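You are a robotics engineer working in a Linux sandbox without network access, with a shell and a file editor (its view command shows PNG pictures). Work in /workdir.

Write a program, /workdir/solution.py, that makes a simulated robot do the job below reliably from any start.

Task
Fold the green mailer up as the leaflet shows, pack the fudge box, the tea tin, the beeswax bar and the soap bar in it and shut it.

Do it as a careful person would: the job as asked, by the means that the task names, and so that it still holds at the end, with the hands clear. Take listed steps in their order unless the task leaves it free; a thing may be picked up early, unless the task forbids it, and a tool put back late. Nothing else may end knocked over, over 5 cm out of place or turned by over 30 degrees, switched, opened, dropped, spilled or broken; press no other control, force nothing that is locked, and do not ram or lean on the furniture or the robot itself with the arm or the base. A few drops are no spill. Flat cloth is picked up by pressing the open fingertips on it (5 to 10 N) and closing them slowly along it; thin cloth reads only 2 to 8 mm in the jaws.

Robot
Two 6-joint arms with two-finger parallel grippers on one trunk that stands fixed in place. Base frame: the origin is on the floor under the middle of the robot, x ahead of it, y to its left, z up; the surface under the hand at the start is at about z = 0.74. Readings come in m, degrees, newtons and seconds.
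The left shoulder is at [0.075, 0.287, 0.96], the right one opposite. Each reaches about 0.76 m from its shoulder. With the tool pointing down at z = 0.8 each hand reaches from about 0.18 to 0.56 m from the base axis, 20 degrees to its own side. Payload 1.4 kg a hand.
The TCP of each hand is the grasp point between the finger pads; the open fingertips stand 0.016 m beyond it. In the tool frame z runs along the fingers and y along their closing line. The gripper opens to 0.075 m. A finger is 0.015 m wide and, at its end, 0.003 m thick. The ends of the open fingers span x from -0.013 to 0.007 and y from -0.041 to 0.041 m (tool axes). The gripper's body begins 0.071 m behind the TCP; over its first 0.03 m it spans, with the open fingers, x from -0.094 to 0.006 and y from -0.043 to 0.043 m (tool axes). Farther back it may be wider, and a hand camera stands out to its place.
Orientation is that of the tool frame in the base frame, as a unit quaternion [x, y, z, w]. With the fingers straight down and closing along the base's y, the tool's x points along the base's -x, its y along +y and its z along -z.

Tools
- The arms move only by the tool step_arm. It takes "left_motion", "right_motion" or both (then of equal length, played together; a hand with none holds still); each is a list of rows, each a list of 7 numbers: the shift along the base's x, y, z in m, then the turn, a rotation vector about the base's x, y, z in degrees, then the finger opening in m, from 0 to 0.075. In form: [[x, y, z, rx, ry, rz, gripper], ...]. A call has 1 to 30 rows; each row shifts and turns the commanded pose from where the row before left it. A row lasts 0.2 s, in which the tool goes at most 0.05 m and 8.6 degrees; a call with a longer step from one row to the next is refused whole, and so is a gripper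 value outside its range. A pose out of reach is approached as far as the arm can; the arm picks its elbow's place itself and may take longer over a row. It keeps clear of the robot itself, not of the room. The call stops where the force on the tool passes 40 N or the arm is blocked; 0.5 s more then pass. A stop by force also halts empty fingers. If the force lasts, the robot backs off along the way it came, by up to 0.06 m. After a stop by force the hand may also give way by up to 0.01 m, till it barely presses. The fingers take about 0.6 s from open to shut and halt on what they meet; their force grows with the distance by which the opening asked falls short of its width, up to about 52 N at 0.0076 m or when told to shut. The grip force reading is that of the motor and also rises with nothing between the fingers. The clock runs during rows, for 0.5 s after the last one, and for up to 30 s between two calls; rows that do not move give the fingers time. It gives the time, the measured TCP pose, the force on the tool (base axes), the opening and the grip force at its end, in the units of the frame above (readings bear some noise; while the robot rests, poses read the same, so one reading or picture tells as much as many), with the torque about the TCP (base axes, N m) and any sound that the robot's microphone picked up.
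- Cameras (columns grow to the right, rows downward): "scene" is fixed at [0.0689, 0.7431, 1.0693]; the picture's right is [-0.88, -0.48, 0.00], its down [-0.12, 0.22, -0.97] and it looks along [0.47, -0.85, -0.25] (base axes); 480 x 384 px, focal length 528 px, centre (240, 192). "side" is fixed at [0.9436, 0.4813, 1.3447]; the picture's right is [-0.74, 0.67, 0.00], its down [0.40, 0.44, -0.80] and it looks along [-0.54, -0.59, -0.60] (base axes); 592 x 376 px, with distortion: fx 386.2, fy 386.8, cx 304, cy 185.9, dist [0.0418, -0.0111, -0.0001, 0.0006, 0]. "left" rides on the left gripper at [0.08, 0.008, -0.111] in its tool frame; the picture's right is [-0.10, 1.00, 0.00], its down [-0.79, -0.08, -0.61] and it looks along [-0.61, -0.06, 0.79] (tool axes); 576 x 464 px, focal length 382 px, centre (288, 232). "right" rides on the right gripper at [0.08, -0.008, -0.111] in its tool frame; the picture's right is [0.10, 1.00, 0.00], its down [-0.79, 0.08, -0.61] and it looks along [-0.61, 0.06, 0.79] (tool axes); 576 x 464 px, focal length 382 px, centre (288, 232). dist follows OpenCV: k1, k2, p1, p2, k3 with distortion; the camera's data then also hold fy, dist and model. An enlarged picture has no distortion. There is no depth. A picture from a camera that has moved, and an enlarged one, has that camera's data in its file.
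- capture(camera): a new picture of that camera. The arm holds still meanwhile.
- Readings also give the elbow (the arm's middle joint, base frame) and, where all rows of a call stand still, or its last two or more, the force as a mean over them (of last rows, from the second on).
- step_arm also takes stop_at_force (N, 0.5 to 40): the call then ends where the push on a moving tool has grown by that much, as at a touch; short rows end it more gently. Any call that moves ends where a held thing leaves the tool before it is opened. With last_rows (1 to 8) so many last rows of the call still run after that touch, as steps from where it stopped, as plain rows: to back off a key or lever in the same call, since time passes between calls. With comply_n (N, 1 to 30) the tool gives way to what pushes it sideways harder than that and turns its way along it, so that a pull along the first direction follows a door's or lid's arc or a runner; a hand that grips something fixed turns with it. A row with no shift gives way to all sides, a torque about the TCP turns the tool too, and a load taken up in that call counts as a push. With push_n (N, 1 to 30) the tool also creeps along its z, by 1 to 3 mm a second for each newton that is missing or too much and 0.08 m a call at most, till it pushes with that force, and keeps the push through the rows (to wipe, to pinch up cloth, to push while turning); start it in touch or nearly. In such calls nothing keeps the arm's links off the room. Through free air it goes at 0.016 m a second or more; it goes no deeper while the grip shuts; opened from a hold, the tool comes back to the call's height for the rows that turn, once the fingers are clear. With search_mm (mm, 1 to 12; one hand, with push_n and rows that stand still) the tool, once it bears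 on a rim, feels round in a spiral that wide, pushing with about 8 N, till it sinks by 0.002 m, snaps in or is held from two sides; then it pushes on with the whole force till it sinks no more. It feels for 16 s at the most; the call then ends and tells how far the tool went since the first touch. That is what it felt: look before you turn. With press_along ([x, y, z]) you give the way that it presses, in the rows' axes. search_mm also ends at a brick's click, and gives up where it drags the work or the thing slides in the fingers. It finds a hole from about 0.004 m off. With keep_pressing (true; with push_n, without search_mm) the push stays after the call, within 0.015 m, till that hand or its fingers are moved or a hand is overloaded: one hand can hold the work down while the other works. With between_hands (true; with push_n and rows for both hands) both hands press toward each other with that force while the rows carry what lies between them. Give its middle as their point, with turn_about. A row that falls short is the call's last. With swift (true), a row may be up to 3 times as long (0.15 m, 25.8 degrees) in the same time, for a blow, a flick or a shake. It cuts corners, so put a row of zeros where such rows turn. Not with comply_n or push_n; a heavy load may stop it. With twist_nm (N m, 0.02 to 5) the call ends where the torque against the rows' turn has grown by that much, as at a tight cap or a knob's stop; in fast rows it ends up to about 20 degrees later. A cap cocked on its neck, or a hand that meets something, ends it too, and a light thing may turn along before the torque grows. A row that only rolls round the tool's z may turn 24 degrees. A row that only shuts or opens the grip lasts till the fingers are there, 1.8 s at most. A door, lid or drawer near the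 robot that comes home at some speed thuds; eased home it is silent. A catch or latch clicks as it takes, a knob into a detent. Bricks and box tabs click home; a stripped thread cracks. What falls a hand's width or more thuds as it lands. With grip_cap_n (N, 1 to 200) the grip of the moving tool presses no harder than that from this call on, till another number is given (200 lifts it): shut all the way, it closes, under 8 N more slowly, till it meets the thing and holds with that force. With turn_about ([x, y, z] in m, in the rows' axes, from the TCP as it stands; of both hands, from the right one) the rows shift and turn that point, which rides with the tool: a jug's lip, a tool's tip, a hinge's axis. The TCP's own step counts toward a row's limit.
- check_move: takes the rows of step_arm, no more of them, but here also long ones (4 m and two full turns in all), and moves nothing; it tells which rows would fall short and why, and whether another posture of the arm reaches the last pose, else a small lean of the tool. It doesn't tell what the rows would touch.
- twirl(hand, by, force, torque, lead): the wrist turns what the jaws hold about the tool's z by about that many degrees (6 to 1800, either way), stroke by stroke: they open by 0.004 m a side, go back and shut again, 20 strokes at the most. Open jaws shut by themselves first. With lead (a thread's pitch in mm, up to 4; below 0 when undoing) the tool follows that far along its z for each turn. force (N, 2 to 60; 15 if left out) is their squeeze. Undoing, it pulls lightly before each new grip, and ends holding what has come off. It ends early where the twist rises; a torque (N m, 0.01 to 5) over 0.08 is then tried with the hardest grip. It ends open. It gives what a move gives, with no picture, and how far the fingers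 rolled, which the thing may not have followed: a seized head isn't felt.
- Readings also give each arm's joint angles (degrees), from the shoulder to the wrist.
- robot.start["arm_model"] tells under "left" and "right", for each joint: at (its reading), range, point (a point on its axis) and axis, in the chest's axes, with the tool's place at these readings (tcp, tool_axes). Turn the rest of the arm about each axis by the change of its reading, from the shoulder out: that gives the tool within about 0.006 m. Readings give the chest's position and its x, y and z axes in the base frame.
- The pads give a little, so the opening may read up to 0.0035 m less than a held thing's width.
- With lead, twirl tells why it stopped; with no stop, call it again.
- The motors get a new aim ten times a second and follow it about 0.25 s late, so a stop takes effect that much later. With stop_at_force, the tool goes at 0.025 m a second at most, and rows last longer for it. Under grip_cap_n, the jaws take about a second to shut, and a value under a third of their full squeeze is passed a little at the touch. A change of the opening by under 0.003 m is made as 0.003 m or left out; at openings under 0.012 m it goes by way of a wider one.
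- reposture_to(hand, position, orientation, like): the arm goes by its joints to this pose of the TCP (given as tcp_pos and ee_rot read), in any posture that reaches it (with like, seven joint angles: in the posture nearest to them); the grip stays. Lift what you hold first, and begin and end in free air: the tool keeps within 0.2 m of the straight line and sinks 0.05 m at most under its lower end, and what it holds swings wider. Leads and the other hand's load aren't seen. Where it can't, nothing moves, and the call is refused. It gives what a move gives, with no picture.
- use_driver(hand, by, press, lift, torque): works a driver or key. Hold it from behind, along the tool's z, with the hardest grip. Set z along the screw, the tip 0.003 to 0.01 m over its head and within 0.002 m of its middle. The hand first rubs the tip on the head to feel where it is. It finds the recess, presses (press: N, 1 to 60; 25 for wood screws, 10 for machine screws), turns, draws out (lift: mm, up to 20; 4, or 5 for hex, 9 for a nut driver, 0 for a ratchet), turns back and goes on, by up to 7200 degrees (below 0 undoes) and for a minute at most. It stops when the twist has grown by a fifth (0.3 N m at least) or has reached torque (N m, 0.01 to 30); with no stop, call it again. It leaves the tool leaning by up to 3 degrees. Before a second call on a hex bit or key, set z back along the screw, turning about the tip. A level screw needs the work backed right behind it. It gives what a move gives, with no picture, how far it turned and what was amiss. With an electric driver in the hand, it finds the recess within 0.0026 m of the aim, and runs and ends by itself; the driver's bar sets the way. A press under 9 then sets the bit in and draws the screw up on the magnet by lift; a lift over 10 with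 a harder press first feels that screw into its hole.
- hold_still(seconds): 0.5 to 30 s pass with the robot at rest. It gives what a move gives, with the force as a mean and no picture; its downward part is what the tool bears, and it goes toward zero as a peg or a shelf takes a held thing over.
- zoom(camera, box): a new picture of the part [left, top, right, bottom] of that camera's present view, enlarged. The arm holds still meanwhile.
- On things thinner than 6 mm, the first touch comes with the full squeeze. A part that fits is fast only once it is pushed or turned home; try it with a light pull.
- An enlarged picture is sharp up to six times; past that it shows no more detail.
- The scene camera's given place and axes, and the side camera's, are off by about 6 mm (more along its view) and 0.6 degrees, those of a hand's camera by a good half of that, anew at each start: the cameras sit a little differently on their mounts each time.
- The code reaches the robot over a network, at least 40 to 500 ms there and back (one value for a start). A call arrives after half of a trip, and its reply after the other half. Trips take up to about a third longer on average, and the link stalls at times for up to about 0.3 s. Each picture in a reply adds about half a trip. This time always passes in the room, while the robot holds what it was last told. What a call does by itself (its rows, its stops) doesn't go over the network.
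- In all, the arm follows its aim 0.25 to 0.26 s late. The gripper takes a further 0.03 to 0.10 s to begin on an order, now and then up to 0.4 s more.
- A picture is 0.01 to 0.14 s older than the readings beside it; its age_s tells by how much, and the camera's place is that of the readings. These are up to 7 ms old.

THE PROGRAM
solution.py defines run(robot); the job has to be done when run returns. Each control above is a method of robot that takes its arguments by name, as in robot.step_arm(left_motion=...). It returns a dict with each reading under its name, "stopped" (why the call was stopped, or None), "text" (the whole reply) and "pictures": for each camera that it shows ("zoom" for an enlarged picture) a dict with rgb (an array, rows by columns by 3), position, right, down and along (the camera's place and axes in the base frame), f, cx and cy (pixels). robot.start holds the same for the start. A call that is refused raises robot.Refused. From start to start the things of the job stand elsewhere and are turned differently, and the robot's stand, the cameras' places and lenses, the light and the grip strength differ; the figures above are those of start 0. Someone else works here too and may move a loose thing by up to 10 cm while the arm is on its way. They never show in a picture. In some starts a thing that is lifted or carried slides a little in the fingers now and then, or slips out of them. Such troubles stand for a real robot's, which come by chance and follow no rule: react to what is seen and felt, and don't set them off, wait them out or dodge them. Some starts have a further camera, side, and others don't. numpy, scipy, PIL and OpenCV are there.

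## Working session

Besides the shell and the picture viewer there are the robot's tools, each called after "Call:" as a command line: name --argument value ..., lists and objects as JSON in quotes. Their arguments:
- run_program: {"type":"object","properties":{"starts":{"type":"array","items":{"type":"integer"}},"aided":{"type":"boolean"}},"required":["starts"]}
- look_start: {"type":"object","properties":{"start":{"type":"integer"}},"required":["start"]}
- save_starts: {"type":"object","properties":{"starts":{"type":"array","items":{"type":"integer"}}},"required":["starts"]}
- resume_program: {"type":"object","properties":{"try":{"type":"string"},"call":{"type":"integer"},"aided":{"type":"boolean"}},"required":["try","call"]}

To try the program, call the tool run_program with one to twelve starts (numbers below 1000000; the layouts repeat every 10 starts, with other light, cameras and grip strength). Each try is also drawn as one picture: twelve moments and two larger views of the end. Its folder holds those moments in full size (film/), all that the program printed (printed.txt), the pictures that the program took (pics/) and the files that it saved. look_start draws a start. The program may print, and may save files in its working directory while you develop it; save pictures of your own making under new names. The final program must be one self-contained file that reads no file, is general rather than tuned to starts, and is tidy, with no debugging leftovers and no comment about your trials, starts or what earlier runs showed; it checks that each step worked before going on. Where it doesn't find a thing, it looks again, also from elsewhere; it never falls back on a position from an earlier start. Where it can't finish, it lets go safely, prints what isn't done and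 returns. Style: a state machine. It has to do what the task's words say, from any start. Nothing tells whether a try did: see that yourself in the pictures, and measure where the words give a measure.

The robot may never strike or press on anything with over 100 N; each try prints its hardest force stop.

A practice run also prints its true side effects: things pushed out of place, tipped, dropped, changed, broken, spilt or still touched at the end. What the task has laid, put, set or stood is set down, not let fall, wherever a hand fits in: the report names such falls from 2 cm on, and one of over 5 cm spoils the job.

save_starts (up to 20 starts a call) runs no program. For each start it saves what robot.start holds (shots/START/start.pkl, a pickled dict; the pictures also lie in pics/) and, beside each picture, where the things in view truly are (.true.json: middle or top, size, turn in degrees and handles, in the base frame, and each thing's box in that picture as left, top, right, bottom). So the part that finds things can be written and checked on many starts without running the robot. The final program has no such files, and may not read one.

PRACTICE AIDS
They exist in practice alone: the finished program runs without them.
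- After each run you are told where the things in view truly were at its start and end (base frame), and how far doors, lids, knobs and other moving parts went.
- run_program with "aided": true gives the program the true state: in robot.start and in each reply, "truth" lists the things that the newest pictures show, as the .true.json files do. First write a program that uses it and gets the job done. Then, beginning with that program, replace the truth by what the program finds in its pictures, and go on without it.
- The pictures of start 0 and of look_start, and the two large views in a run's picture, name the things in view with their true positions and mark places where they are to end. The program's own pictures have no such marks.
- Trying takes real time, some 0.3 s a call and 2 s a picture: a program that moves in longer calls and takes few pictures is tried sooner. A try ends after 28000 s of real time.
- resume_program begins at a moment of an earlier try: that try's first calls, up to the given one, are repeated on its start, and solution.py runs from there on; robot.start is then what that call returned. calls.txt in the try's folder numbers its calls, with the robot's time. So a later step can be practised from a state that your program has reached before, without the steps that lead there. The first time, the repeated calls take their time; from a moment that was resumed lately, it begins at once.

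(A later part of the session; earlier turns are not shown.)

```bash
cd /workdir/dev; ls -la; cat build.sh; cat a_math.py b_arm.py c_mailer.py
```

```text
total 316
drwxr-xr-x 3 agent agent   4096 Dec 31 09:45 .
drwxr-xr-x 7 agent agent   4096 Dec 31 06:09 ..
-rw-r--r-- 1 agent agent   2629 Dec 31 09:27 a_math.py
-rw-r--r-- 1 agent agent   8669 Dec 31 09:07 b_arm.py
-rw-r--r-- 1 agent agent     75 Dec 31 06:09 build.sh
-rw-r--r-- 1 agent agent   8294 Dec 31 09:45 c_mailer.py
-rw-r--r-- 1 agent agent 171924 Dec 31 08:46 cand.pkl
-rw-r--r-- 1 agent agent   9521 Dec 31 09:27 d_vision.py
-rw-r--r-- 1 agent agent   2024 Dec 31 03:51 e2.py
-rw-r--r-- 1 agent agent   1586 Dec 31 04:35 e4.py
-rw-r--r-- 1 agent agent    982 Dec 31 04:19 e5.py
-rw-r--r-- 1 agent agent    345 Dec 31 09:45 e6.py
-rw-r--r-- 1 agent agent    674 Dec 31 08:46 e7.py
-rw-r--r-- 1 agent agent   7192 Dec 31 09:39 e_rig.py
-rw-r--r-- 1 agent agent   4308 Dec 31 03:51 f_calib.py
-rw-r--r-- 1 agent agent   5625 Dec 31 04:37 g_place.py
-rw-r--r-- 1 agent agent  11019 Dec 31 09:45 h_fold.py
-rw-r--r-- 1 agent agent    161 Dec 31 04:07 lib.py
-rw-r--r-- 1 agent agent      0 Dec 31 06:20 log.txt
drwxr-xr-x 2 agent agent   4096 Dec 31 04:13 old
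-rw-r--r-- 1 agent agent   7348 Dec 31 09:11 x_tmp.py
-rw-r--r-- 1 agent agent   4180 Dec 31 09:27 z_dev.py
-rw-r--r-- 1 agent agent   6227 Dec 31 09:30 zz_check.py
-rw-r--r-- 1 agent agent   1752 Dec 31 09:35 zz_dry.py
-rw-r--r-- 1 agent agent    230 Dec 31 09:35 zzz_wrap.py
cd /workdir/dev; cat [a-y]_*.py z_dev.py "$@" zzz_wrap.py > ../solution.py
from functools import cached_property

import cv2
import numpy as np
from scipy.optimize import least_squares
from scipy.spatial import cKDTree
from scipy.spatial.transform import Rotation

# ---------------------------------------------------------------- geometry

X, Y, Z = np.eye(3)
MM = 0.001
CUBE = np.array([(x, y, z) for x in (-1, 1) for y in (-1, 1) for z in (-1, 1)])


def vec(*values):
    return np.array(values, float)


def unit(v):
    return v / np.linalg.norm(v)


def rot(v):
    """Rotation matrix of a rotation vector in radians."""
    return cv2.Rodrigues(np.asarray(v, float))[0]


def turn(axis, degrees):
    return rot(np.asarray(axis, float) * np.radians(degrees))


def rotvec(matrix):
    return Rotation.from_matrix(matrix).as_rotvec()


def orthonormal(matrix):
    u, _, vt = np.linalg.svd(matrix)
    return u @ vt


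def wrap(degrees):
    return (degrees + 180) % 360 - 180


def polar(degrees):
    return vec(np.cos(np.radians(degrees)), np.sin(np.radians(degrees)), 0)


def azimuth(v):
    return np.degrees(np.arctan2(v[1], v[0]))


def aim(heading, lean=0.0, bank=0.0):
    """Tool axes with the fingers' sloping edge toward `heading`.

    The fingers point down, then forward by `lean` and to the left by `bank` (degrees).
    """
    return turn(Z, heading) @ turn(X, bank) @ turn(Y, -lean) @ np.diag([-1.0, 1.0, -1.0])


class Frame:
    """A rigid placement: an origin and axes (the columns of a matrix)."""

    def __init__(self, origin=(0, 0, 0), axes=np.eye(3)):
        self.origin, self.axes = np.array(origin, float), axes

    def __matmul__(self, other):
        if isinstance(other, Frame):
            return Frame(self @ other.origin, self.axes @ other.axes)
        return np.asarray(other) @ self.axes.T + self.origin

    def inverse(self):
        return Frame(-self.origin @ self.axes, self.axes.T)

    def shifted(self, by):
        return Frame(self.origin + by, self.axes)

    def nudged(self, step):
        """Shifted by step[:3] and turned about its origin by the rotation vector step[3:]."""
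        return Frame(self.origin + step[:3], rot(step[3:]) @ self.axes)

    def minus(self, other):
        """The step that nudges `other` into this frame."""
        return np.r_[self.origin - other.origin, rotvec(self.axes @ other.axes.T)]

    def blend(self, other, share):
        return self.nudged(share * other.minus(self))

    @property
    def yaw(self):
        return azimuth(self.axes[:, 0])


def swing(point, axis, degrees):
    """The motion that turns about a line."""
    axes = turn(axis, degrees)
    return Frame(point - axes @ point, axes)


# ---------------------------------------------------------------- the arms

SIDE = {"left": 1, "right": -1}
JOINTS = [0, 1, 3, 4, 5, 6]
TIP = Frame((0, 0, 0.016))
OPEN, SHUT = 0.075, 0.0
STIFFNESS = vec(80, 80, 80, 10, 10, 10)           # N m per radian, joint by joint
DRAG = np.radians([0.2, 0.8, 0.55, 0.33, 0.38, 0.48])  # how far a joint trails its command
FLEX = np.radians([0.06, 0.05, 0.1, 0.66, 0.6, 0.6])    # radians per N m, unseen by the readings
LINK_MASS = (1.2, 0.9, 0.6, 0.8)

# The arm's error terms and their spreads: joint zeros, sag, backlash, base and camera mount.
ZERO, SAG, LASH, BASE, MOUNT = (slice(6 * k, 6 * k + 6) for k in range(5))
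ERROR_SPREAD = np.r_[np.radians([0.7, 0.7, 0.7, 3, 3, 3]), np.radians([0.01, 0.06, 0.1, 0.4, 0.3, 0.01]),
                     np.radians([0.1] * 6), [0.015] * 3, np.radians([0.8] * 3),
                     [0.003] * 3, np.radians([0.4] * 3)]


def finger_hulls(gap):
    """Convex pieces of the fingers and their rail, in the fingertip frame."""
    sections = [(0.0, -0.006, 0.003), (-0.018, -0.022, 0.007), (-0.046, -0.05, 0.014),
                (-0.066, -0.094, 0.023), (-0.088, -0.094, 0.023)]
    hulls = [[(x, side * (gap / 2 + y), z) for z, back, thick in pair for x in (0.006, back) for y in (0, thick)]
             for side in (1, -1) for pair in zip(sections, sections[1:])]
    hulls.append([(x, y, z) for x in (0.008, -0.096) for y in (-0.05, 0.05) for z in (-0.074, -0.106)])
    return np.array(hulls)


class Arm:
    """One arm: its kinematics as read, and the errors that lie between reading and truth."""

    def __init__(self, name, start):
        model, chest = start["arm_model"][name], vec(*start["chest position"])
        self.name, self.side = name, SIDE[name]
        self.at = np.radians(model["at"])[JOINTS]
        self.range = np.radians(model["range"])[JOINTS]
        self.points = np.array(model["point"])[JOINTS] + chest
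        self.axes = np.array([unit(a) for a in np.array(model["axis"])[JOINTS]])
        self.rest = Frame(model["tcp"] + chest, orthonormal(np.array(model["tool_axes"]).T)) @ TIP
        self.error = np.zeros(30)
        self.read(start)
        self.mount = self.reading.inverse() @ camera_frame(start["pictures"][name])
        self.lose_track()
        self.sense, self.trim, self.drag = np.zeros(6), np.zeros(6), DRAG.copy()
        self.doubt = np.tile(np.diag(np.radians([0.4, 0.2]) ** 2), (6, 1, 1))
        self.grip = self.gap

    def lose_track(self):
        """Take the readings for the command, which is not known exactly."""
        self.sent, self.command, self.wanted = self.reading, self.q.copy(), self.q.copy()
        self.load, self.lost = np.zeros(6), True

    def read(self, reply):
        name = self.name
        self.reading = Frame(reply[name + "_tcp_pos"], Rotation.from_quat(reply[name + "_ee_rot"]).as_matrix()) @ TIP
        self.q = self.solve(self.reading, np.radians(reply[name + "_joint angles"])[JOINTS])[0]
        self.gap = reply[name + "_finger_gap"]

    def chain(self, q):
        """The fingertip frame, and each joint's point and axis, at joint angles q."""
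        axes, shift = np.eye(3), np.zeros(3)
        points, lines = np.empty((6, 3)), np.empty((6, 3))
        for j, (line, point, angle) in enumerate(zip(self.axes, self.points, q - self.at)):
            points[j], lines[j] = axes @ point + shift, axes @ line
            axes = axes @ rot(line * angle)
            shift = points[j] - axes @ point
        return Frame(shift, axes) @ self.rest, points, lines

    def jacobian(self, q):
        tip, points, lines = self.chain(q)
        return tip, np.vstack([np.cross(lines, tip.origin - points).T, lines.T])

    def solve(self, goal, q):
        """Joint angles for a fingertip frame, and by how much they miss it (m)."""
        weight = vec(1, 1, 1, 0.2, 0.2, 0.2)
        for _ in range(40):
            tip, jacobian = self.jacobian(q)
            miss, jacobian = goal.minus(tip) * weight, jacobian * weight[:, None]
            if miss @ miss < 1e-10:
                break
            step = np.linalg.solve(jacobian.T @ jacobian + 1e-5 * np.eye(6), jacobian.T @ miss)
            q = np.clip(q + step * min(1, 0.4 / (np.abs(step).max() + 1e-9)), *self.range.T)
        return q, np.linalg.norm(miss)

    def gravity(self, q):
        tip, points, lines = self.chain(q)
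        centres = [points[1:3].mean(0), points[2:4].mean(0), points[4], tip @ vec(-0.044, 0, -0.116)]
        weights = 9.8 * np.array(LINK_MASS)[:, None] * (np.arange(6) <= np.array([[1], [2], [3], [5]]))
        arms = np.array(centres)[:, None] - points
        return (weights * (arms[..., 0] * lines[:, 1] - arms[..., 1] * lines[:, 0])).sum(0)

    def footing(self, error):
        axes = rot(error[BASE][3:])
        return Frame(self.points[0] - axes @ self.points[0] + error[BASE][:3], axes)

    def true_tip(self, q, lag, error, torque=None):
        torque = self.gravity(q) if torque is None else torque
        bent = q + error[ZERO] + error[SAG] * torque + error[LASH] * np.tanh(lag / 0.002)
        return self.footing(error) @ self.chain(bent)[0]

    def true_mount(self, error):
        return self.mount.nudged(error[MOUNT])

    @property
    def tip(self):
        """Where the fingertips truly are."""
        return self.true_tip(self.q - self.flex(self.q, self.load), self.command - self.q, self.error)

    @property
    def goal(self):
        """Where the fingertips are meant to be."""
        return self.true_tip(self.wanted - self.flex(self.wanted, self.load), np.zeros(6), self.error)

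    @property
    def push(self):
        """The force that the fingertips exert, judged by how far the joints stay behind."""
        levers = self.jacobian(self.q)[1][:3].T / STIFFNESS[:, None]
        return self.load[:3] + np.linalg.lstsq(levers, self.wanted - self.q, rcond=None)[0]

    def hulls(self):
        """Convex pieces that hold the whole arm."""
        tip, (_, shoulder, elbow, knuckle, motor, _) = self.tip, self.chain(self.q)[1]
        wrist, palm, eye = tip @ np.array([(-0.044, 0, -0.182), (-0.044, 0, -0.125), self.mount.origin])
        limbs = [(shoulder, elbow, 0.06), (elbow, knuckle, 0.06), (knuckle, wrist, 0.04), (wrist, palm, 0.032),
                 (wrist, wrist + 0.07 * unit(motor - wrist), 0.034), (palm, eye, 0.007), (eye, eye, 0.025)]
        return [*(tip @ finger_hulls(self.gap)), *(np.r_[a + r * CUBE, b + r * CUBE] for a, b, r in limbs)]

    def flex(self, q, load):
        """How far the links bend back behind the joints' readings under a load."""
        return FLEX * (load @ self.jacobian(q)[1]) if load.any() else 0

    def angles_for(self, goal, near=None, load=np.zeros(6)):
        """The joint readings that put the fingertips truly at `goal`, and the miss (m)."""
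        near = self.wanted if near is None else near
        q, miss = self.solve(self.footing(self.error).inverse() @ goal, near + self.error[ZERO])
        q = q - self.error[ZERO] - self.error[SAG] * self.gravity(q) + self.flex(q, load)
        return q, miss + 0.2 * np.abs(q - np.clip(q, *self.range.T)).max()

    def learn(self):
        """In free air: revise each joint's offset and drag from where it has come to rest."""
        short = self.wanted - self.q
        for j, sense in enumerate(self.sense):
            doubt, cause = self.doubt[j] + np.diag(np.radians([0.1, 0.05]) ** 2), vec(1, sense)
            gain = doubt @ cause / (cause @ doubt @ cause + np.radians(0.12) ** 2)
            self.doubt[j] = doubt - np.outer(gain, cause @ doubt)
            self.trim[j], self.drag[j] = (self.trim[j], self.drag[j]) + gain * np.clip(short[j], -0.015, 0.015)
        self.drag = np.clip(self.drag, 0.3 * DRAG, 2 * DRAG)
        self.sense = np.where(np.abs(short) > 0.001, np.sign(short), self.sense)

    def outreach(self, frame):
        """The frame, tilted away from the shoulder as far as the arm needs to reach it in comfort."""
        axis = np.cross(unit((frame.origin - self.points[0]) * vec(1, 1, 0)), Z)
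        tilted = [Frame(frame.origin, turn(axis, tilt) @ frame.axes) for tilt in range(0, 52, 3)]
        return max(tilted, key=lambda option: min(self.slack(option), 8))

    def slack(self, goal):
        """The least distance of a joint from its end at `goal` (degrees); negative if out of reach."""
        reach = goal.origin - self.points[0]
        seed = np.radians([-self.side * azimuth(reach), 40, 80, 50, 90, 0])
        q, miss = self.angles_for(goal, seed)
        if miss > 0.0005:
            return -50 - 1000 * miss
        return np.degrees(min(np.abs(q[:, None] - self.range).min(), q[2] - np.radians(50)))


# ---------------------------------------------------------------- the mailer
# Its frame: the origin under the middle of the floor, x to its right side, y toward the lid.

TABLE = 0.74
CARD = 2.9 * MM
FRONT_Y, BACK_Y, SIDE_X, EAR_X, WALL = -0.0665, 0.0665, 0.1083, 0.105, 0.0632
LID_Y, TUCK_Y, WING_X, INNER = 0.1297, 0.259, 0.0972, 0.0607
CREASE_STIFFNESS = {"front": 1.0, "back": 1.0, "lid": 0.92, "tuck": 0.87, "ear": 0.27, "side": 0.65, "wing": 0.58}


def springback(angle):
    """Where a crease comes to rest after it was bent to `angle`."""
    return max(0.565 * (angle - 8), 0)


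def resistance(kind, angle, most=0):
    """The moment that holds a crease at `angle` when it has been bent to `most` before."""
    return CREASE_STIFFNESS[kind] * np.radians(max(angle - springback(max(angle, most)), 0))


def mirrored(half):
    return half + [(-x, y) for x, y in half[::-1] if x]


def panel_table():
    """Each panel's name, parent, a point of its crease, the way it extends, and its outline (mm)."""
    panels = [
        ("floor", None, (0, 0), (0, 1), mirrored([(108.3, -66.5), (108.3, 66.5)])),
        ("front", "floor", (0, -66.5), (0, -1), mirrored(
            [(0, -118.5), (4, -119.3), (7.8, -121.7), (10.2, -125.3), (11, -129.5), (105.3, -129.5), (105.3, -66.5)])),
        ("back", "floor", (0, 66.5), (0, 1), mirrored([(105.3, 66.5), (105.3, 129.7)])),
        ("lid", "back", (0, 129.7), (0, 1), mirrored([(97.2, 129.7), (97.2, 259.3)])),
        ("tuck", "lid", (0, 259.3), (0, 1), mirrored(
            [(92, 259.3), (92, 296), (90.5, 303.5), (86, 310), (79.5, 314.3), (72, 315.8)]))]
    ear = [(105.3, 69.5), (163.5, 69.5), (166.5, 72.5), (166.5, 112), (143, 124.5), (105.3, 126.8)]
    wing = [(97.2, 131.4), (104, 132.5), (112, 136.5), (120, 142.3), (128, 150.5), (135, 159.5),
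            (150.3, 187), (150.3, 234), (97.2, 252.8)]
    for hand, s in SIDE.items():
        for name, parent, crease, outline in (
                ("front ear", "front", (105.3, -66.5), [(x, -y) for x, y in ear]),
                ("back ear", "back", (105.3, 66.5), ear),
                ("outer", "floor", (108.3, 0), [(108.3, -68), (171.4, -68), (171.4, 68), (108.3, 68)]),
                ("top", hand + " outer", (171.4, 0), [(171.4, -64.5), (177.8, -64.2), (177.8, 64.2), (171.4, 64.5)]),
                ("inner", hand + " top", (177.8, 0), [(177.8, -64.2), (238.5, -61), (238.5, 61), (177.8, 64.2)]),
                ("wing", "lid", (97.2, 129.7), wing)):
            panels.append((f"{hand} {name}", parent, (-s * crease[0], crease[1]), (-s, 0), [(-s * x, y) for x, y in outline]))
    return panels


class Pattern:
    """The die-cut shape: which panel lies where, and points along all edges."""
    CELL, CORNER, SPACING = 0.25 * MM, vec(-0.26, -0.15), 2 * MM

    def __init__(self):
        table = panel_table()
        self.names = [row[0] for row in table]
        self.parent = [self.names.index(row[1]) if row[1] else -1 for row in table]
        self.crease = np.array([(x * MM, y * MM, CARD / 2) for _, _, (x, y), _, _ in table])
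        self.axis = np.array([np.cross(vec(*row[3], 0), Z) for row in table])
        self.outlines = [np.array(row[4]) * MM for row in table]
        self.moves_with = np.eye(len(table), dtype=bool)
        for k, parent in enumerate(self.parent[1:], 1):
            self.moves_with[k] |= self.moves_with[parent]
        slots = [np.array([(99.3, 20.8), (104, 20.8), (104, 48.3), (99.3, 48.3)]) * [a * MM, b * MM]
                 for a in (1, -1) for b in (1, -1)]
        loops = [(k, loop, k) for k, loop in enumerate(self.outlines)] + [(0, loop, -1) for loop in slots]
        self.map = np.zeros((1920, 2080), np.uint8)
        for _, loop, fill in loops:
            corners = np.int32(np.round(((loop - self.CORNER) / self.CELL - 0.5) * 16))
            cv2.fillPoly(self.map, [corners], fill + 1, shift=4)
        rows = []
        for k, loop, fill in loops:
            following = np.roll(loop, -1, 0)
            winding = np.sign(np.sum(loop[:, 0] * following[:, 1] - loop[:, 1] * following[:, 0]))
            for a, b in zip(loop, following):
                count = int(np.ceil(np.linalg.norm(b - a) / self.SPACING))
                out = unit(vec(b[1] - a[1], a[0] - b[0])) * (winding if fill >= 0 else -winding)
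                rows += [(*(a + (b - a) * (i + 0.5) / count), *out, k) for i in range(count)]
        rows = np.array(rows)
        self.edge, self.outward, self.owner = rows[:, :2], rows[:, 2:4], rows[:, 4].astype(int)
        self.neighbour = self.panel_at(self.edge + 0.6 * MM * self.outward)
        self.tree = cKDTree(self.edge[::4])

    def distance(self, xy):
        """How far points lie beside the flat blank."""
        return np.where(self.panel_at(xy) < 0, self.tree.query(xy, distance_upper_bound=0.2)[0], 0)

    def panel_at(self, xy):
        """The panel's index at points of the flat blank, -1 beside it."""
        cell = np.clip((xy - self.CORNER) / self.CELL, 0, vec(2079, 1919)).astype(int)
        return self.map[cell[..., 1], cell[..., 0]].astype(int) - 1


PATTERN = Pattern()


class Mailer:
    """The mailer's place and the angles of its creases (degrees; 90 is folded)."""

    def __init__(self, frame, angles=None):
        self.frame = frame
        self.angles = dict.fromkeys(PATTERN.names, 0.0) | (angles or {})

    def bent(self, angles):
        return Mailer(self.frame, self.angles | angles)

    def rocked(self, degrees):
        """With the floor tilted up about the back crease by that much."""
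        hinge, axes = self.frame @ vec(0, BACK_Y, 0), turn(Z, self.frame.yaw)
        level = Frame(vec(*hinge[:2], TABLE) - axes @ vec(0, BACK_Y, 0), axes)
        return Mailer(level @ swing(vec(0, BACK_Y, CARD / 2), X, -degrees), self.angles)

    def panels(self):
        """For each panel, the motion that takes its flat place to its place in the room."""
        frames = [self.frame]
        for k, name in enumerate(PATTERN.names[1:], 1):
            frames.append(frames[PATTERN.parent[k]] @ swing(PATTERN.crease[k], PATTERN.axis[k], self.angles[name]))
        return frames

    def panel(self, name):
        return self.panels()[PATTERN.names.index(name)]

    def flap(self, name, angle=None):
        """A flap's frame, at its own angle or another: x along its crease, y out across it, z off its inner face.

        Flaps that mirror each other get frames that do, so some of these are left-handed.
        """
        k = PATTERN.names.index(name)
        out = np.cross(Z, PATTERN.axis[k])
        along = X if out[1] else -Y if "front" in name else Y
        lying = Frame(PATTERN.crease[k], np.c_[along, out, Z])
        return self.bent({} if angle is None else {name: angle}).panel(name) @ lying

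    def corners(self):
        return np.concatenate([frame @ np.c_[outline, np.zeros(len(outline))]
                               for frame, outline in zip(self.panels(), PATTERN.outlines)])

    def visible_edges(self, eye):
        """Edge points of the faces seen from `eye`: places, outward directions, tangents and panels."""
        frames = self.panels()
        origins, axes = np.array([f.origin for f in frames]), np.array([f.axes for f in frames])
        eyes = np.einsum("kji,kj->ki", axes, eye - origins)
        facing = eyes[:, 2] > CARD / 2
        keep = (PATTERN.neighbour < 0) | (facing[PATTERN.neighbour] != facing[PATTERN.owner])
        owner, outward = PATTERN.owner[keep], PATTERN.outward[keep]
        local = np.c_[PATTERN.edge[keep], CARD * facing[owner]]
        points = np.einsum("nij,nj->ni", axes[owner], local) + origins[owner]
        sight = points - eye
        seen = np.abs((sight * axes[owner, :, 2]).sum(1)) > 0.1 * np.linalg.norm(sight, axis=1)
        for k in range(len(frames)):
            rays = sight @ axes[k]
            share = (CARD / 2 - eyes[k, 2]) / np.where(np.abs(rays[:, 2]) < 1e-9, 1e-9, rays[:, 2])
            hit = PATTERN.panel_at(eyes[k, :2] + share[:, None] * rays[:, :2]) == k
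            seen &= ~(hit & (share > 0) & (share < 0.998) & (owner != k))
        plane = axes[owner[seen], :, :2]
        return (points[seen], np.einsum("nij,nj->ni", plane, outward[seen]),
                np.einsum("nij,nj->ni", plane, outward[seen][:, ::-1] * [-1, 1]), owner[seen])
```

```bash
cd /workdir/dev; cat e_rig.py h_fold.py
```

```text
# ---------------------------------------------------------------- the robot

class Trouble(Exception):
    """A step did not work."""


class Stop:
    """A point on a hand's way: the fingertips' frame, their opening, and the force they should exert."""

    def __init__(self, frame, grip=None, force=(0, 0, 0), torque=(0, 0, 0)):
        self.frame = Frame(frame.origin, frame.axes * [1, np.sign(np.linalg.det(frame.axes)), 1])
        self.grip, self.load = grip, np.r_[force, torque].astype(float)


class Rig:
    """Moves the arms by their true fingertip frames, and takes pictures with corrected cameras."""

    def __init__(self, robot):
        self.robot = robot
        self.arms = {name: Arm(name, robot.start) for name in SIDE}
        self.left, self.right = self.arms.values()
        self.fixed = {name: {k: v for k, v in picture.items() if k != "rgb"} | {"size": picture["rgb"].shape[1::-1]}
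                      for name, picture in robot.start["pictures"].items() if name not in SIDE}
        self.corrections = {name: np.zeros(6) for name in self.fixed}
        self.sounds = []

    def other(self, arm):
        return self.right if arm is self.left else self.left

    def absorb(self, reply):
        self.reply = reply
        for arm in self.arms.values():
            arm.read(reply)

    def row(self, arm):
        """The rows that take the arm's command to what is wanted now."""
        jacobian = arm.jacobian(arm.wanted)[1]
        command = arm.wanted + arm.trim + arm.drag * arm.sense + jacobian.T @ arm.load / STIFFNESS
        arm.command = np.clip(command, arm.range[:, 0] + 0.005, arm.range[:, 1] - 0.005)
        frame = arm.chain(arm.command)[0]
        step = (frame @ TIP.inverse()).minus(arm.sent @ TIP.inverse())
        arm.sent = frame
        return np.r_[step[:3], np.degrees(step[3:]), arm.grip]

    def send(self, rows, **options):
        """Play rows (for each hand a list of equal length), splitting steps that are too long."""
        played = {name: [] for name in rows}
        for steps in zip(*rows.values()):
            parts = int(max(max(np.linalg.norm(s[:3]) / 0.048, np.linalg.norm(s[3:6]) / 8.4) for s in steps)) + 1
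            for name, step in zip(rows, steps):
                played[name] += [[*map(float, step[:6] / parts), float(step[6])]] * parts
        for i in range(0, len(next(iter(played.values()))), 30):
            reply = self.robot.step_arm(**{name + "_motion": r[i:i + 30] for name, r in played.items()}, **options)
            self.absorb(reply)
            if reply["stopped"] or "out of reach" in reply["text"]:
                for name in rows:
                    self.arms[name].lose_track()
                raise Trouble(f"the arm stopped short: {reply['stopped'] or 'out of reach'}")

    def move(self, ways, speed=0.15, rest=1, **options):
        """Take each arm through its stops; the arms pass their stops together. `speed` is in m/s."""
        ways = {arm: way if isinstance(way, list) else [way] for arm, way in ways.items()}
        plans = {arm: [] for arm in ways}
        lasts = {arm: Stop(arm.goal, arm.grip, *arm.load.reshape(2, 3)) for arm in ways}
        for stops in zip(*ways.values()):
            count = 1
            for last, stop in zip(lasts.values(), stops):
                step = stop.frame.minus(last.frame)
                length = max(np.linalg.norm(step[:3]), 0.2 * np.linalg.norm(step[3:]), 0.003 * np.linalg.norm(stop.load - last.load))
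                count = max(count, int(np.ceil(length / (0.2 * speed) - 0.05)))
            for arm, stop in zip(ways, stops):
                last, plan = lasts[arm], plans[arm]
                grip = last.grip if stop.grip is None else stop.grip
                for share in np.arange(1, count + 1) / count:
                    load = last.load + share * (stop.load - last.load)
                    q, miss = arm.angles_for(last.frame.blend(stop.frame, share), plan[-1][0] if plan else None, load)
                    if miss > 0.004 and share == 1:
                        raise Trouble(f"the {arm.name} hand cannot reach {stop.frame.origin.round(3)}")
                    plan.append((q, grip, load))
                lasts[arm] = Stop(stop.frame, grip, *stop.load.reshape(2, 3))
        rows = {}
        for arm, plan in plans.items():
            rows[arm.name] = []
            for q, arm.grip, arm.load in plan + plan[-1:] * rest:
                arm.sense = np.clip(arm.sense + (q - arm.wanted) / 0.004, -1, 1)
                arm.wanted = q
                rows[arm.name].append(self.row(arm))
        self.send(rows, **options)

    def resume(self, arm):
        """In free air: give the arm its place outright, so that later steps start from a known command."""
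        arm.sent, arm.lost = arm.chain(arm.wanted)[0], False
        tcp = arm.sent @ TIP.inverse()
        self.absorb(self.robot.reposture_to(
            hand=arm.name, position=tcp.origin.tolist(), orientation=Rotation.from_matrix(tcp.axes).as_quat().tolist(),
            like=np.degrees(np.insert(arm.wanted, 2, 0)).tolist()))

    def settle(self, *arms, within=0.001):
        """In free air: correct the commands till the fingertips are where they are wanted."""
        for _ in range(4):
            rows = {}
            for arm in arms:
                miss = arm.tip.minus(arm.goal)
                if np.linalg.norm(miss[:3]) > within or np.linalg.norm(miss[3:]) > 15 * within:
                    arm.learn()
                    rows[arm.name] = [self.row(arm), self.row(arm)]
            if not rows:
                return
            self.send(rows)

    def grip(self, arm, opening, **options):
        arm.grip = opening
        self.send({arm.name: [self.row(arm)] * 1}, **options)

    def look(self, arm):
        """A view from the arm's own camera; it notes the joints, for learning the arm's errors."""
        picture = self.robot.capture(camera=arm.name)["pictures"][arm.name]
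        arm.q = arm.solve(camera_frame(picture) @ arm.mount.inverse(), arm.q)[0]
        view = View(picture, arm.tip @ arm.true_mount(arm.error), (0.0015, np.radians(0.3)))
        view.q, view.lag, view.gap = arm.q.copy(), arm.command - arm.q, arm.gap
        view.hide(arm.tip @ finger_hulls(arm.gap), 16)
        view.hide(self.other(arm).hulls(), 6)
        return view

    def watch(self, name, points=None):
        """A view from a fixed camera, enlarged to hold `points`."""
        camera = self.fixed[name]
        frame = camera_frame(camera).nudged(self.corrections[name])
        box = np.r_[0, 0, camera["size"]]
        if points is not None:
            local = frame.inverse() @ points
            pixels = local[:, :2] / np.maximum(local[:, 2:], 0.05) * camera["f"] + [camera["cx"], camera["cy"]]
            low, high = np.maximum(pixels.min(0) - 8, 0), np.minimum(pixels.max(0) + 8, camera["size"])
            if (high - low > 20).all():
                box = np.r_[low, high]
        picture = self.robot.zoom(camera=name, box=[int(b) for b in box])["pictures"]["zoom"]
        view = View(picture, frame, (0.001, np.radians(0.1)))
        view.hide(self.left.hulls() + self.right.hulls(), 6)
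        return view


# ---------------------------------------------------------------- folding
# Poses are given in mm and degrees for the right hand, and are mirrored for the left one.

def posed(mailer, arm, x, y, z, heading, lean, bank):
    """A fingertip frame in the mailer's frame; heading 0 is toward the lid."""
    s = -arm.side
    return mailer.frame @ Frame(vec(s * x, y, z) * MM, aim(90 + s * heading, lean, s * bank))


def by_finger(frame, side, gap):
    """The frame that puts the finger on tool side `side` where `frame` is."""
    return frame @ Frame((0, -side * gap / 2, 0))


def pinching(mailer, name, angle, along, out, lean, grip, moment=0.0, down=0.0):
    """A pinch on a flap that stands at `angle`; it turns the flap with `moment` and presses its crease down."""
    flap = mailer.flap(name, angle)
    frame, axis = flap @ Frame((along * MM, out * MM, 0), turn(X, -90) @ aim(180, lean)), np.cross(*flap.axes.T[1:])
    lever = flap.origin - frame.origin
    return Stop(frame, grip, -down * Z, moment * axis + np.cross(lever - axis * (lever @ axis), -down * Z))


def raised(stop, height):
    return Stop(stop.frame.shifted(height * Z), stop.grip)


class Folder:
    """The hands' work on the mailer, and what is known of its state."""

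    def __init__(self, rig, mailer):
        self.rig, self.mailer = rig, mailer

    def lookout(self, arm):
        return Stop(Frame((0.33, arm.side * 0.27, 0.975), aim(-arm.side * 70, 14)), OPEN)

    def observe(self, doubts=(), cameras=SIDE, rocking=False):
        rig = self.rig
        views = [rig.look(rig.arms[name]) if name in SIDE else rig.watch(name, self.mailer.corners()) for name in cameras]
        self.mailer, share = refit(views, self.mailer, doubts, rocking)
        return share

    def survey(self, doubts=(), rocking=False):
        self.rig.move({arm: self.lookout(arm) for arm in self.rig.arms.values()}, 0.25, rest=2)
        return self.observe(doubts, rocking=rocking)

    def hold(self, arm, x, y, heading, lean, bank, force=25, over=0.07):
        """Press the mailer on the table with the shut fingertips."""
        frame = posed(self.mailer.rocked(0), arm, x, y, 3, heading, lean, bank) @ Frame((-0.006 * np.sign(lean), 0, 0))
        spot = Stop(frame, SHUT)
        self.rig.move({arm: [raised(spot, over), raised(spot, 0.01)]}, 0.2)
        self.rig.settle(arm, within=0.003)
        self.rig.move({arm: [Stop(frame, SHUT, -3 * Z), Stop(frame, SHUT, -force * Z)]}, 0.08)

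    def let_go(self, arm, height=0.07):
        spot = Stop(arm.goal)
        self.rig.move({arm: [spot, raised(spot, 0.01), raised(spot, height)]}, 0.15, rest=0)

    def lift_front(self):
        """Hold the back wall and swing the floor up by the front edge: that leaves the edge and the lid in the air."""
        rig, arm, mailer = self.rig, self.rig.right, self.mailer.rocked(0)
        hinge, outward, bias = mailer.frame @ vec(0.062, BACK_Y, 0), -mailer.frame.axes[:, 1], np.zeros(3)

        def edge(angle, off=0.0, inward=0.0, lift=0.0, down=0.0):
            flap = mailer.rocked(angle).bent({"front": 0.4 * min(angle, 15)}).flap("front")
            point = flap @ vec(0.062, WALL + off, -CARD / 2)
            radial = unit(point - hinge)
            axes = mailer.flap("front", 0).axes @ turn(X, min(1.2 * angle, 14) - 3.5) @ aim(180)
            force = -inward * radial + lift * np.cross(radial, mailer.frame.axes[:, 0]) - down * Z
            return Stop(by_finger(Frame(point + bias, axes), -1, OPEN), OPEN, force)

        self.hold(rig.left, 50, 102, 90, 35, 0)
        rig.move({arm: [raised(edge(0, 0.007), height) for height in (0.07, 0.02, 0.008)]}, 0.2, rest=3)
        rig.settle(arm, within=0.002)
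        rig.move({arm: edge(0, 0.006, down=2)}, 0.03)
        bias = (arm.tip.origin - arm.goal.origin) * Z
        rig.move({arm: [edge(0, -0.002, down=1.5), edge(0, 0, 5, down=2), edge(0, 0, 5, down=15), edge(0, 0, 8, down=15)]}, 0.06)
        rig.move({arm: [edge(angle, 0, 8, 2.4 * min(1, angle / 14)) for angle in (0, 5, 10, 15, 20, 25, 30, 36)]}, 0.1)
        rig.move({arm: [edge(30, 0, 8, 1.2), edge(25, 0, 8, 1.2), edge(19, 0, 5), edge(18), edge(18, 0.012)]}, 0.08)
        self.mailer = mailer.rocked(10).bent({"back": 10})

    def fold_front(self, most=130):
        rig, arm = self.rig, self.rig.right
        mailer = self.mailer.rocked(0)

        def pinch(angle, out, grip, moment=0.0, down=0.0):
            return pinching(mailer, "front", angle, 65, out, 33, grip, moment, down)

        def beside(height):
            axes = pinch(70, 0, OPEN).frame.axes
            return Stop(by_finger(Frame(mailer.frame @ vec(0.065, FRONT_Y - WALL - 0.011, height), axes), 1, OPEN), OPEN)

        rig.move({arm: beside(0.06)}, 0.15, rest=2)
        self.observe((), ("right", "scene"), rocking=True)
        mailer = self.mailer.rocked(0)
        rig.move({arm: [beside(0.04), beside(0.012)]}, 0.1)
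        rig.settle(arm, within=0.002)
        rig.move({arm: [pinch(62, 30, 0.06), pinch(62, 30, 0.025)]}, 0.08)
        rig.move({arm: pinch(62, 30, SHUT, 0.35, 5)}, 0.08, rest=3)
        self.let_go(rig.left)
        rig.move({rig.left: self.lookout(rig.left)}, 0.25)
        rig.move({arm: [pinch(angle, 30, SHUT, min(0.8, angle / 120), min(16, angle / 6)) for angle in np.linspace(70, most, 6)]}, 0.1, rest=2)
        rest = most - 46
        rig.move({arm: [pinch(rest + 25, 30, SHUT, 0.45, 12), pinch(rest + 10, 30, SHUT, 0.2, 7), pinch(rest, 30, SHUT, 0, 2)]}, 0.1)
        rig.move({arm: pinch(rest, 30, 0.04)}, 0.1, rest=3)
        rig.move({arm: [pinch(rest, 90, 0.04), raised(pinch(rest, 90, 0.04), 0.06)]}, 0.15, rest=0)
        self.mailer = mailer.rocked(8).bent({"front": rest})

    def fold_front_ear(self, arm, most=160):
        rig, mailer, name = self.rig, self.mailer.rocked(0), arm.name + " front ear"

        def pinch(angle, height, grip, moment=0.0):
            flap = mailer.flap(name, angle)
            frame = flap @ Frame((height * MM, 0.04, 0), turn(X, -90) @ turn(Y, 82) @ aim(180))
            return Stop(frame, grip, torque=moment * np.cross(*flap.axes.T[1:]))

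        now, rest = mailer.angles[name], springback(most)
        rig.move({arm: [raised(pinch(now, 85, 0.04), 0.05), pinch(now, 85, 0.04)]}, 0.2)
        rig.settle(arm, within=0.003)
        rig.move({arm: pinch(now, 28, 0.04)}, 0.08)
        rig.move({arm: pinch(now, 28, SHUT)}, rest=3)
        way = [pinch(angle, 28, SHUT, resistance("ear", angle, most * back))
               for back, angles in enumerate((np.linspace(now, most, 9), np.linspace(most, rest, 5))) for angle in angles]
        rig.move({arm: way}, 0.2)
        rig.move({arm: pinch(rest, 28, 0.03)}, rest=2)
        rig.move({arm: [pinch(rest, 85, 0.03), raised(pinch(rest, 85, 0.03), 0.05)]}, 0.15, rest=0)
        self.mailer = mailer.bent({name: rest})

    def curled(self, arm, outer, top):
        return self.mailer.rocked(0).bent({arm.name + " outer": outer, arm.name + " top": top, arm.name + " inner": top})

    def lift_side(self, arm, most=24):
        """Curl a side flap off the table by its edge, with the pad of one finger."""
        rig, bias = self.rig, np.zeros(3)
        table = self.mailer.rocked(0).flap(arm.name + " outer", 0).axes

        def edge(angle, off=0.0, force=0.0, lift=0.0, down=0.0):
            mailer = self.curled(arm, angle, angle)
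            point = mailer.flap(arm.name + " inner") @ vec(0, INNER + off, -CARD / 2)
            axes = table @ turn(X, 0.3 * angle - 3.5) @ aim(0)
            push = -force * mailer.flap(arm.name + " outer").axes[:, 1] + (lift - down) * Z
            return Stop(by_finger(Frame(point + bias, axes), 1, OPEN), OPEN, push)

        rig.move({arm: [raised(edge(0, 0.007), height) for height in (0.09, 0.02, 0.008)]}, 0.2, rest=3)
        rig.settle(arm, within=0.002)
        rig.move({arm: edge(0, 0.006, down=2)}, 0.03)
        bias = (arm.tip.origin - arm.goal.origin) * Z
        rig.move({arm: [edge(0, -0.002, down=1.5), edge(0, 0, 4, down=2), edge(0, 0, 4, down=15), edge(0, 0, 5, down=15)]}, 0.06)
        rig.move({arm: [edge(angle, 0, 5, 0.5) for angle in np.linspace(0, most, 9)]}, 0.1)
        rest = springback(most)
        rig.move({arm: [edge(angle, 0, force) for angle, force in ((most - 5, 4), (rest + 4, 3), (rest, 0))] + [edge(rest, 0.015)]}, 0.08)
        self.mailer = self.curled(arm, rest, rest)

    def roll_way(self, arm):
        table = self.mailer.rocked(0).flap(arm.name + " outer", 0)

        def rolling(outer, top, reach, height=None, gap=0.0, bank=45.0, off=0.0, firm=1.0):
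            """One fingertip `reach` along the inner wall, the other `height` up the outer wall or else in the air."""
            mailer = self.curled(arm, outer, top)
            wall, flap = mailer.flap(arm.name + " outer"), mailer.flap(arm.name + " inner")
            upper = flap @ vec(0, reach * MM, -CARD / 2 - off * MM)
            force = firm * resistance("side", top) / ((reach + 3) * MM) * flap.axes[:, 2]
            axis = np.cross(*wall.axes.T[1:])
            if height is None:
                lower = upper + gap * MM * table.axes @ turn(X, -bank)[:, 1]
                support = 0 * force
            else:
                lower = wall @ vec(0, height * MM, -CARD / 2)
                moment = resistance("side", outer) - np.cross(upper - wall.origin, force) @ axis
                support = max(moment, 0) / 0.055 * wall.axes[:, 2]
                _, across, up = (lower - upper) @ table.axes
                bank = max(np.degrees(np.arctan2(-up, across)), 0)
            frame = Frame((upper + lower) / 2, table.axes @ turn(X, -bank) @ aim(0, 22))
            stop = Stop(frame, np.linalg.norm(upper - lower), force + support, np.cross(upper - frame.origin, force) + np.cross(wall @ vec(0, 0.055, 0) - frame.origin, support))
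            stop.mailer = mailer
            return stop

        now = self.mailer.angles[arm.name + " outer"], self.mailer.angles[arm.name + " top"]
        entry = [rolling(*now, 75, off=17, firm=0), rolling(*now, 44, off=11, firm=0)]
        way = [rolling(30, 15, 42, gap=12, off=3), rolling(40, 19, 38, gap=22, bank=46, off=3), rolling(50, 22, 35, gap=35, bank=48, off=3),
               rolling(64, 26, 35, gap=50, bank=50, off=3), rolling(76, 28, 40, gap=56, bank=52, off=2), rolling(88, 30, 42, 48, off=1),
               rolling(90, 40, 45, 46), rolling(90, 50, 45, 43), rolling(90, 60, 45, 38), rolling(90, 68, 45, 32),
               rolling(90, 75, 45, 26), rolling(90, 82, 45, 21), rolling(90, 90, 45, 19)]
        return entry, way

    def roll_side(self, arm):
        rig = self.rig
        entry, way = self.roll_way(arm)
        rig.move({arm: entry[0]}, 0.12)
        rig.settle(arm, within=0.002)
        rig.move({arm: entry[1]}, 0.06)
        for stop in way:
            rig.move({arm: stop}, 0.08)
        rig.move({arm: Stop(way[-1].frame, SHUT)}, rest=4)
        rig.move({arm: Stop(way[-1].frame, 0.03)}, rest=3)
        rig.move({arm: raised(Stop(way[-1].frame, 0.03), 0.09)}, 0.1)
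```

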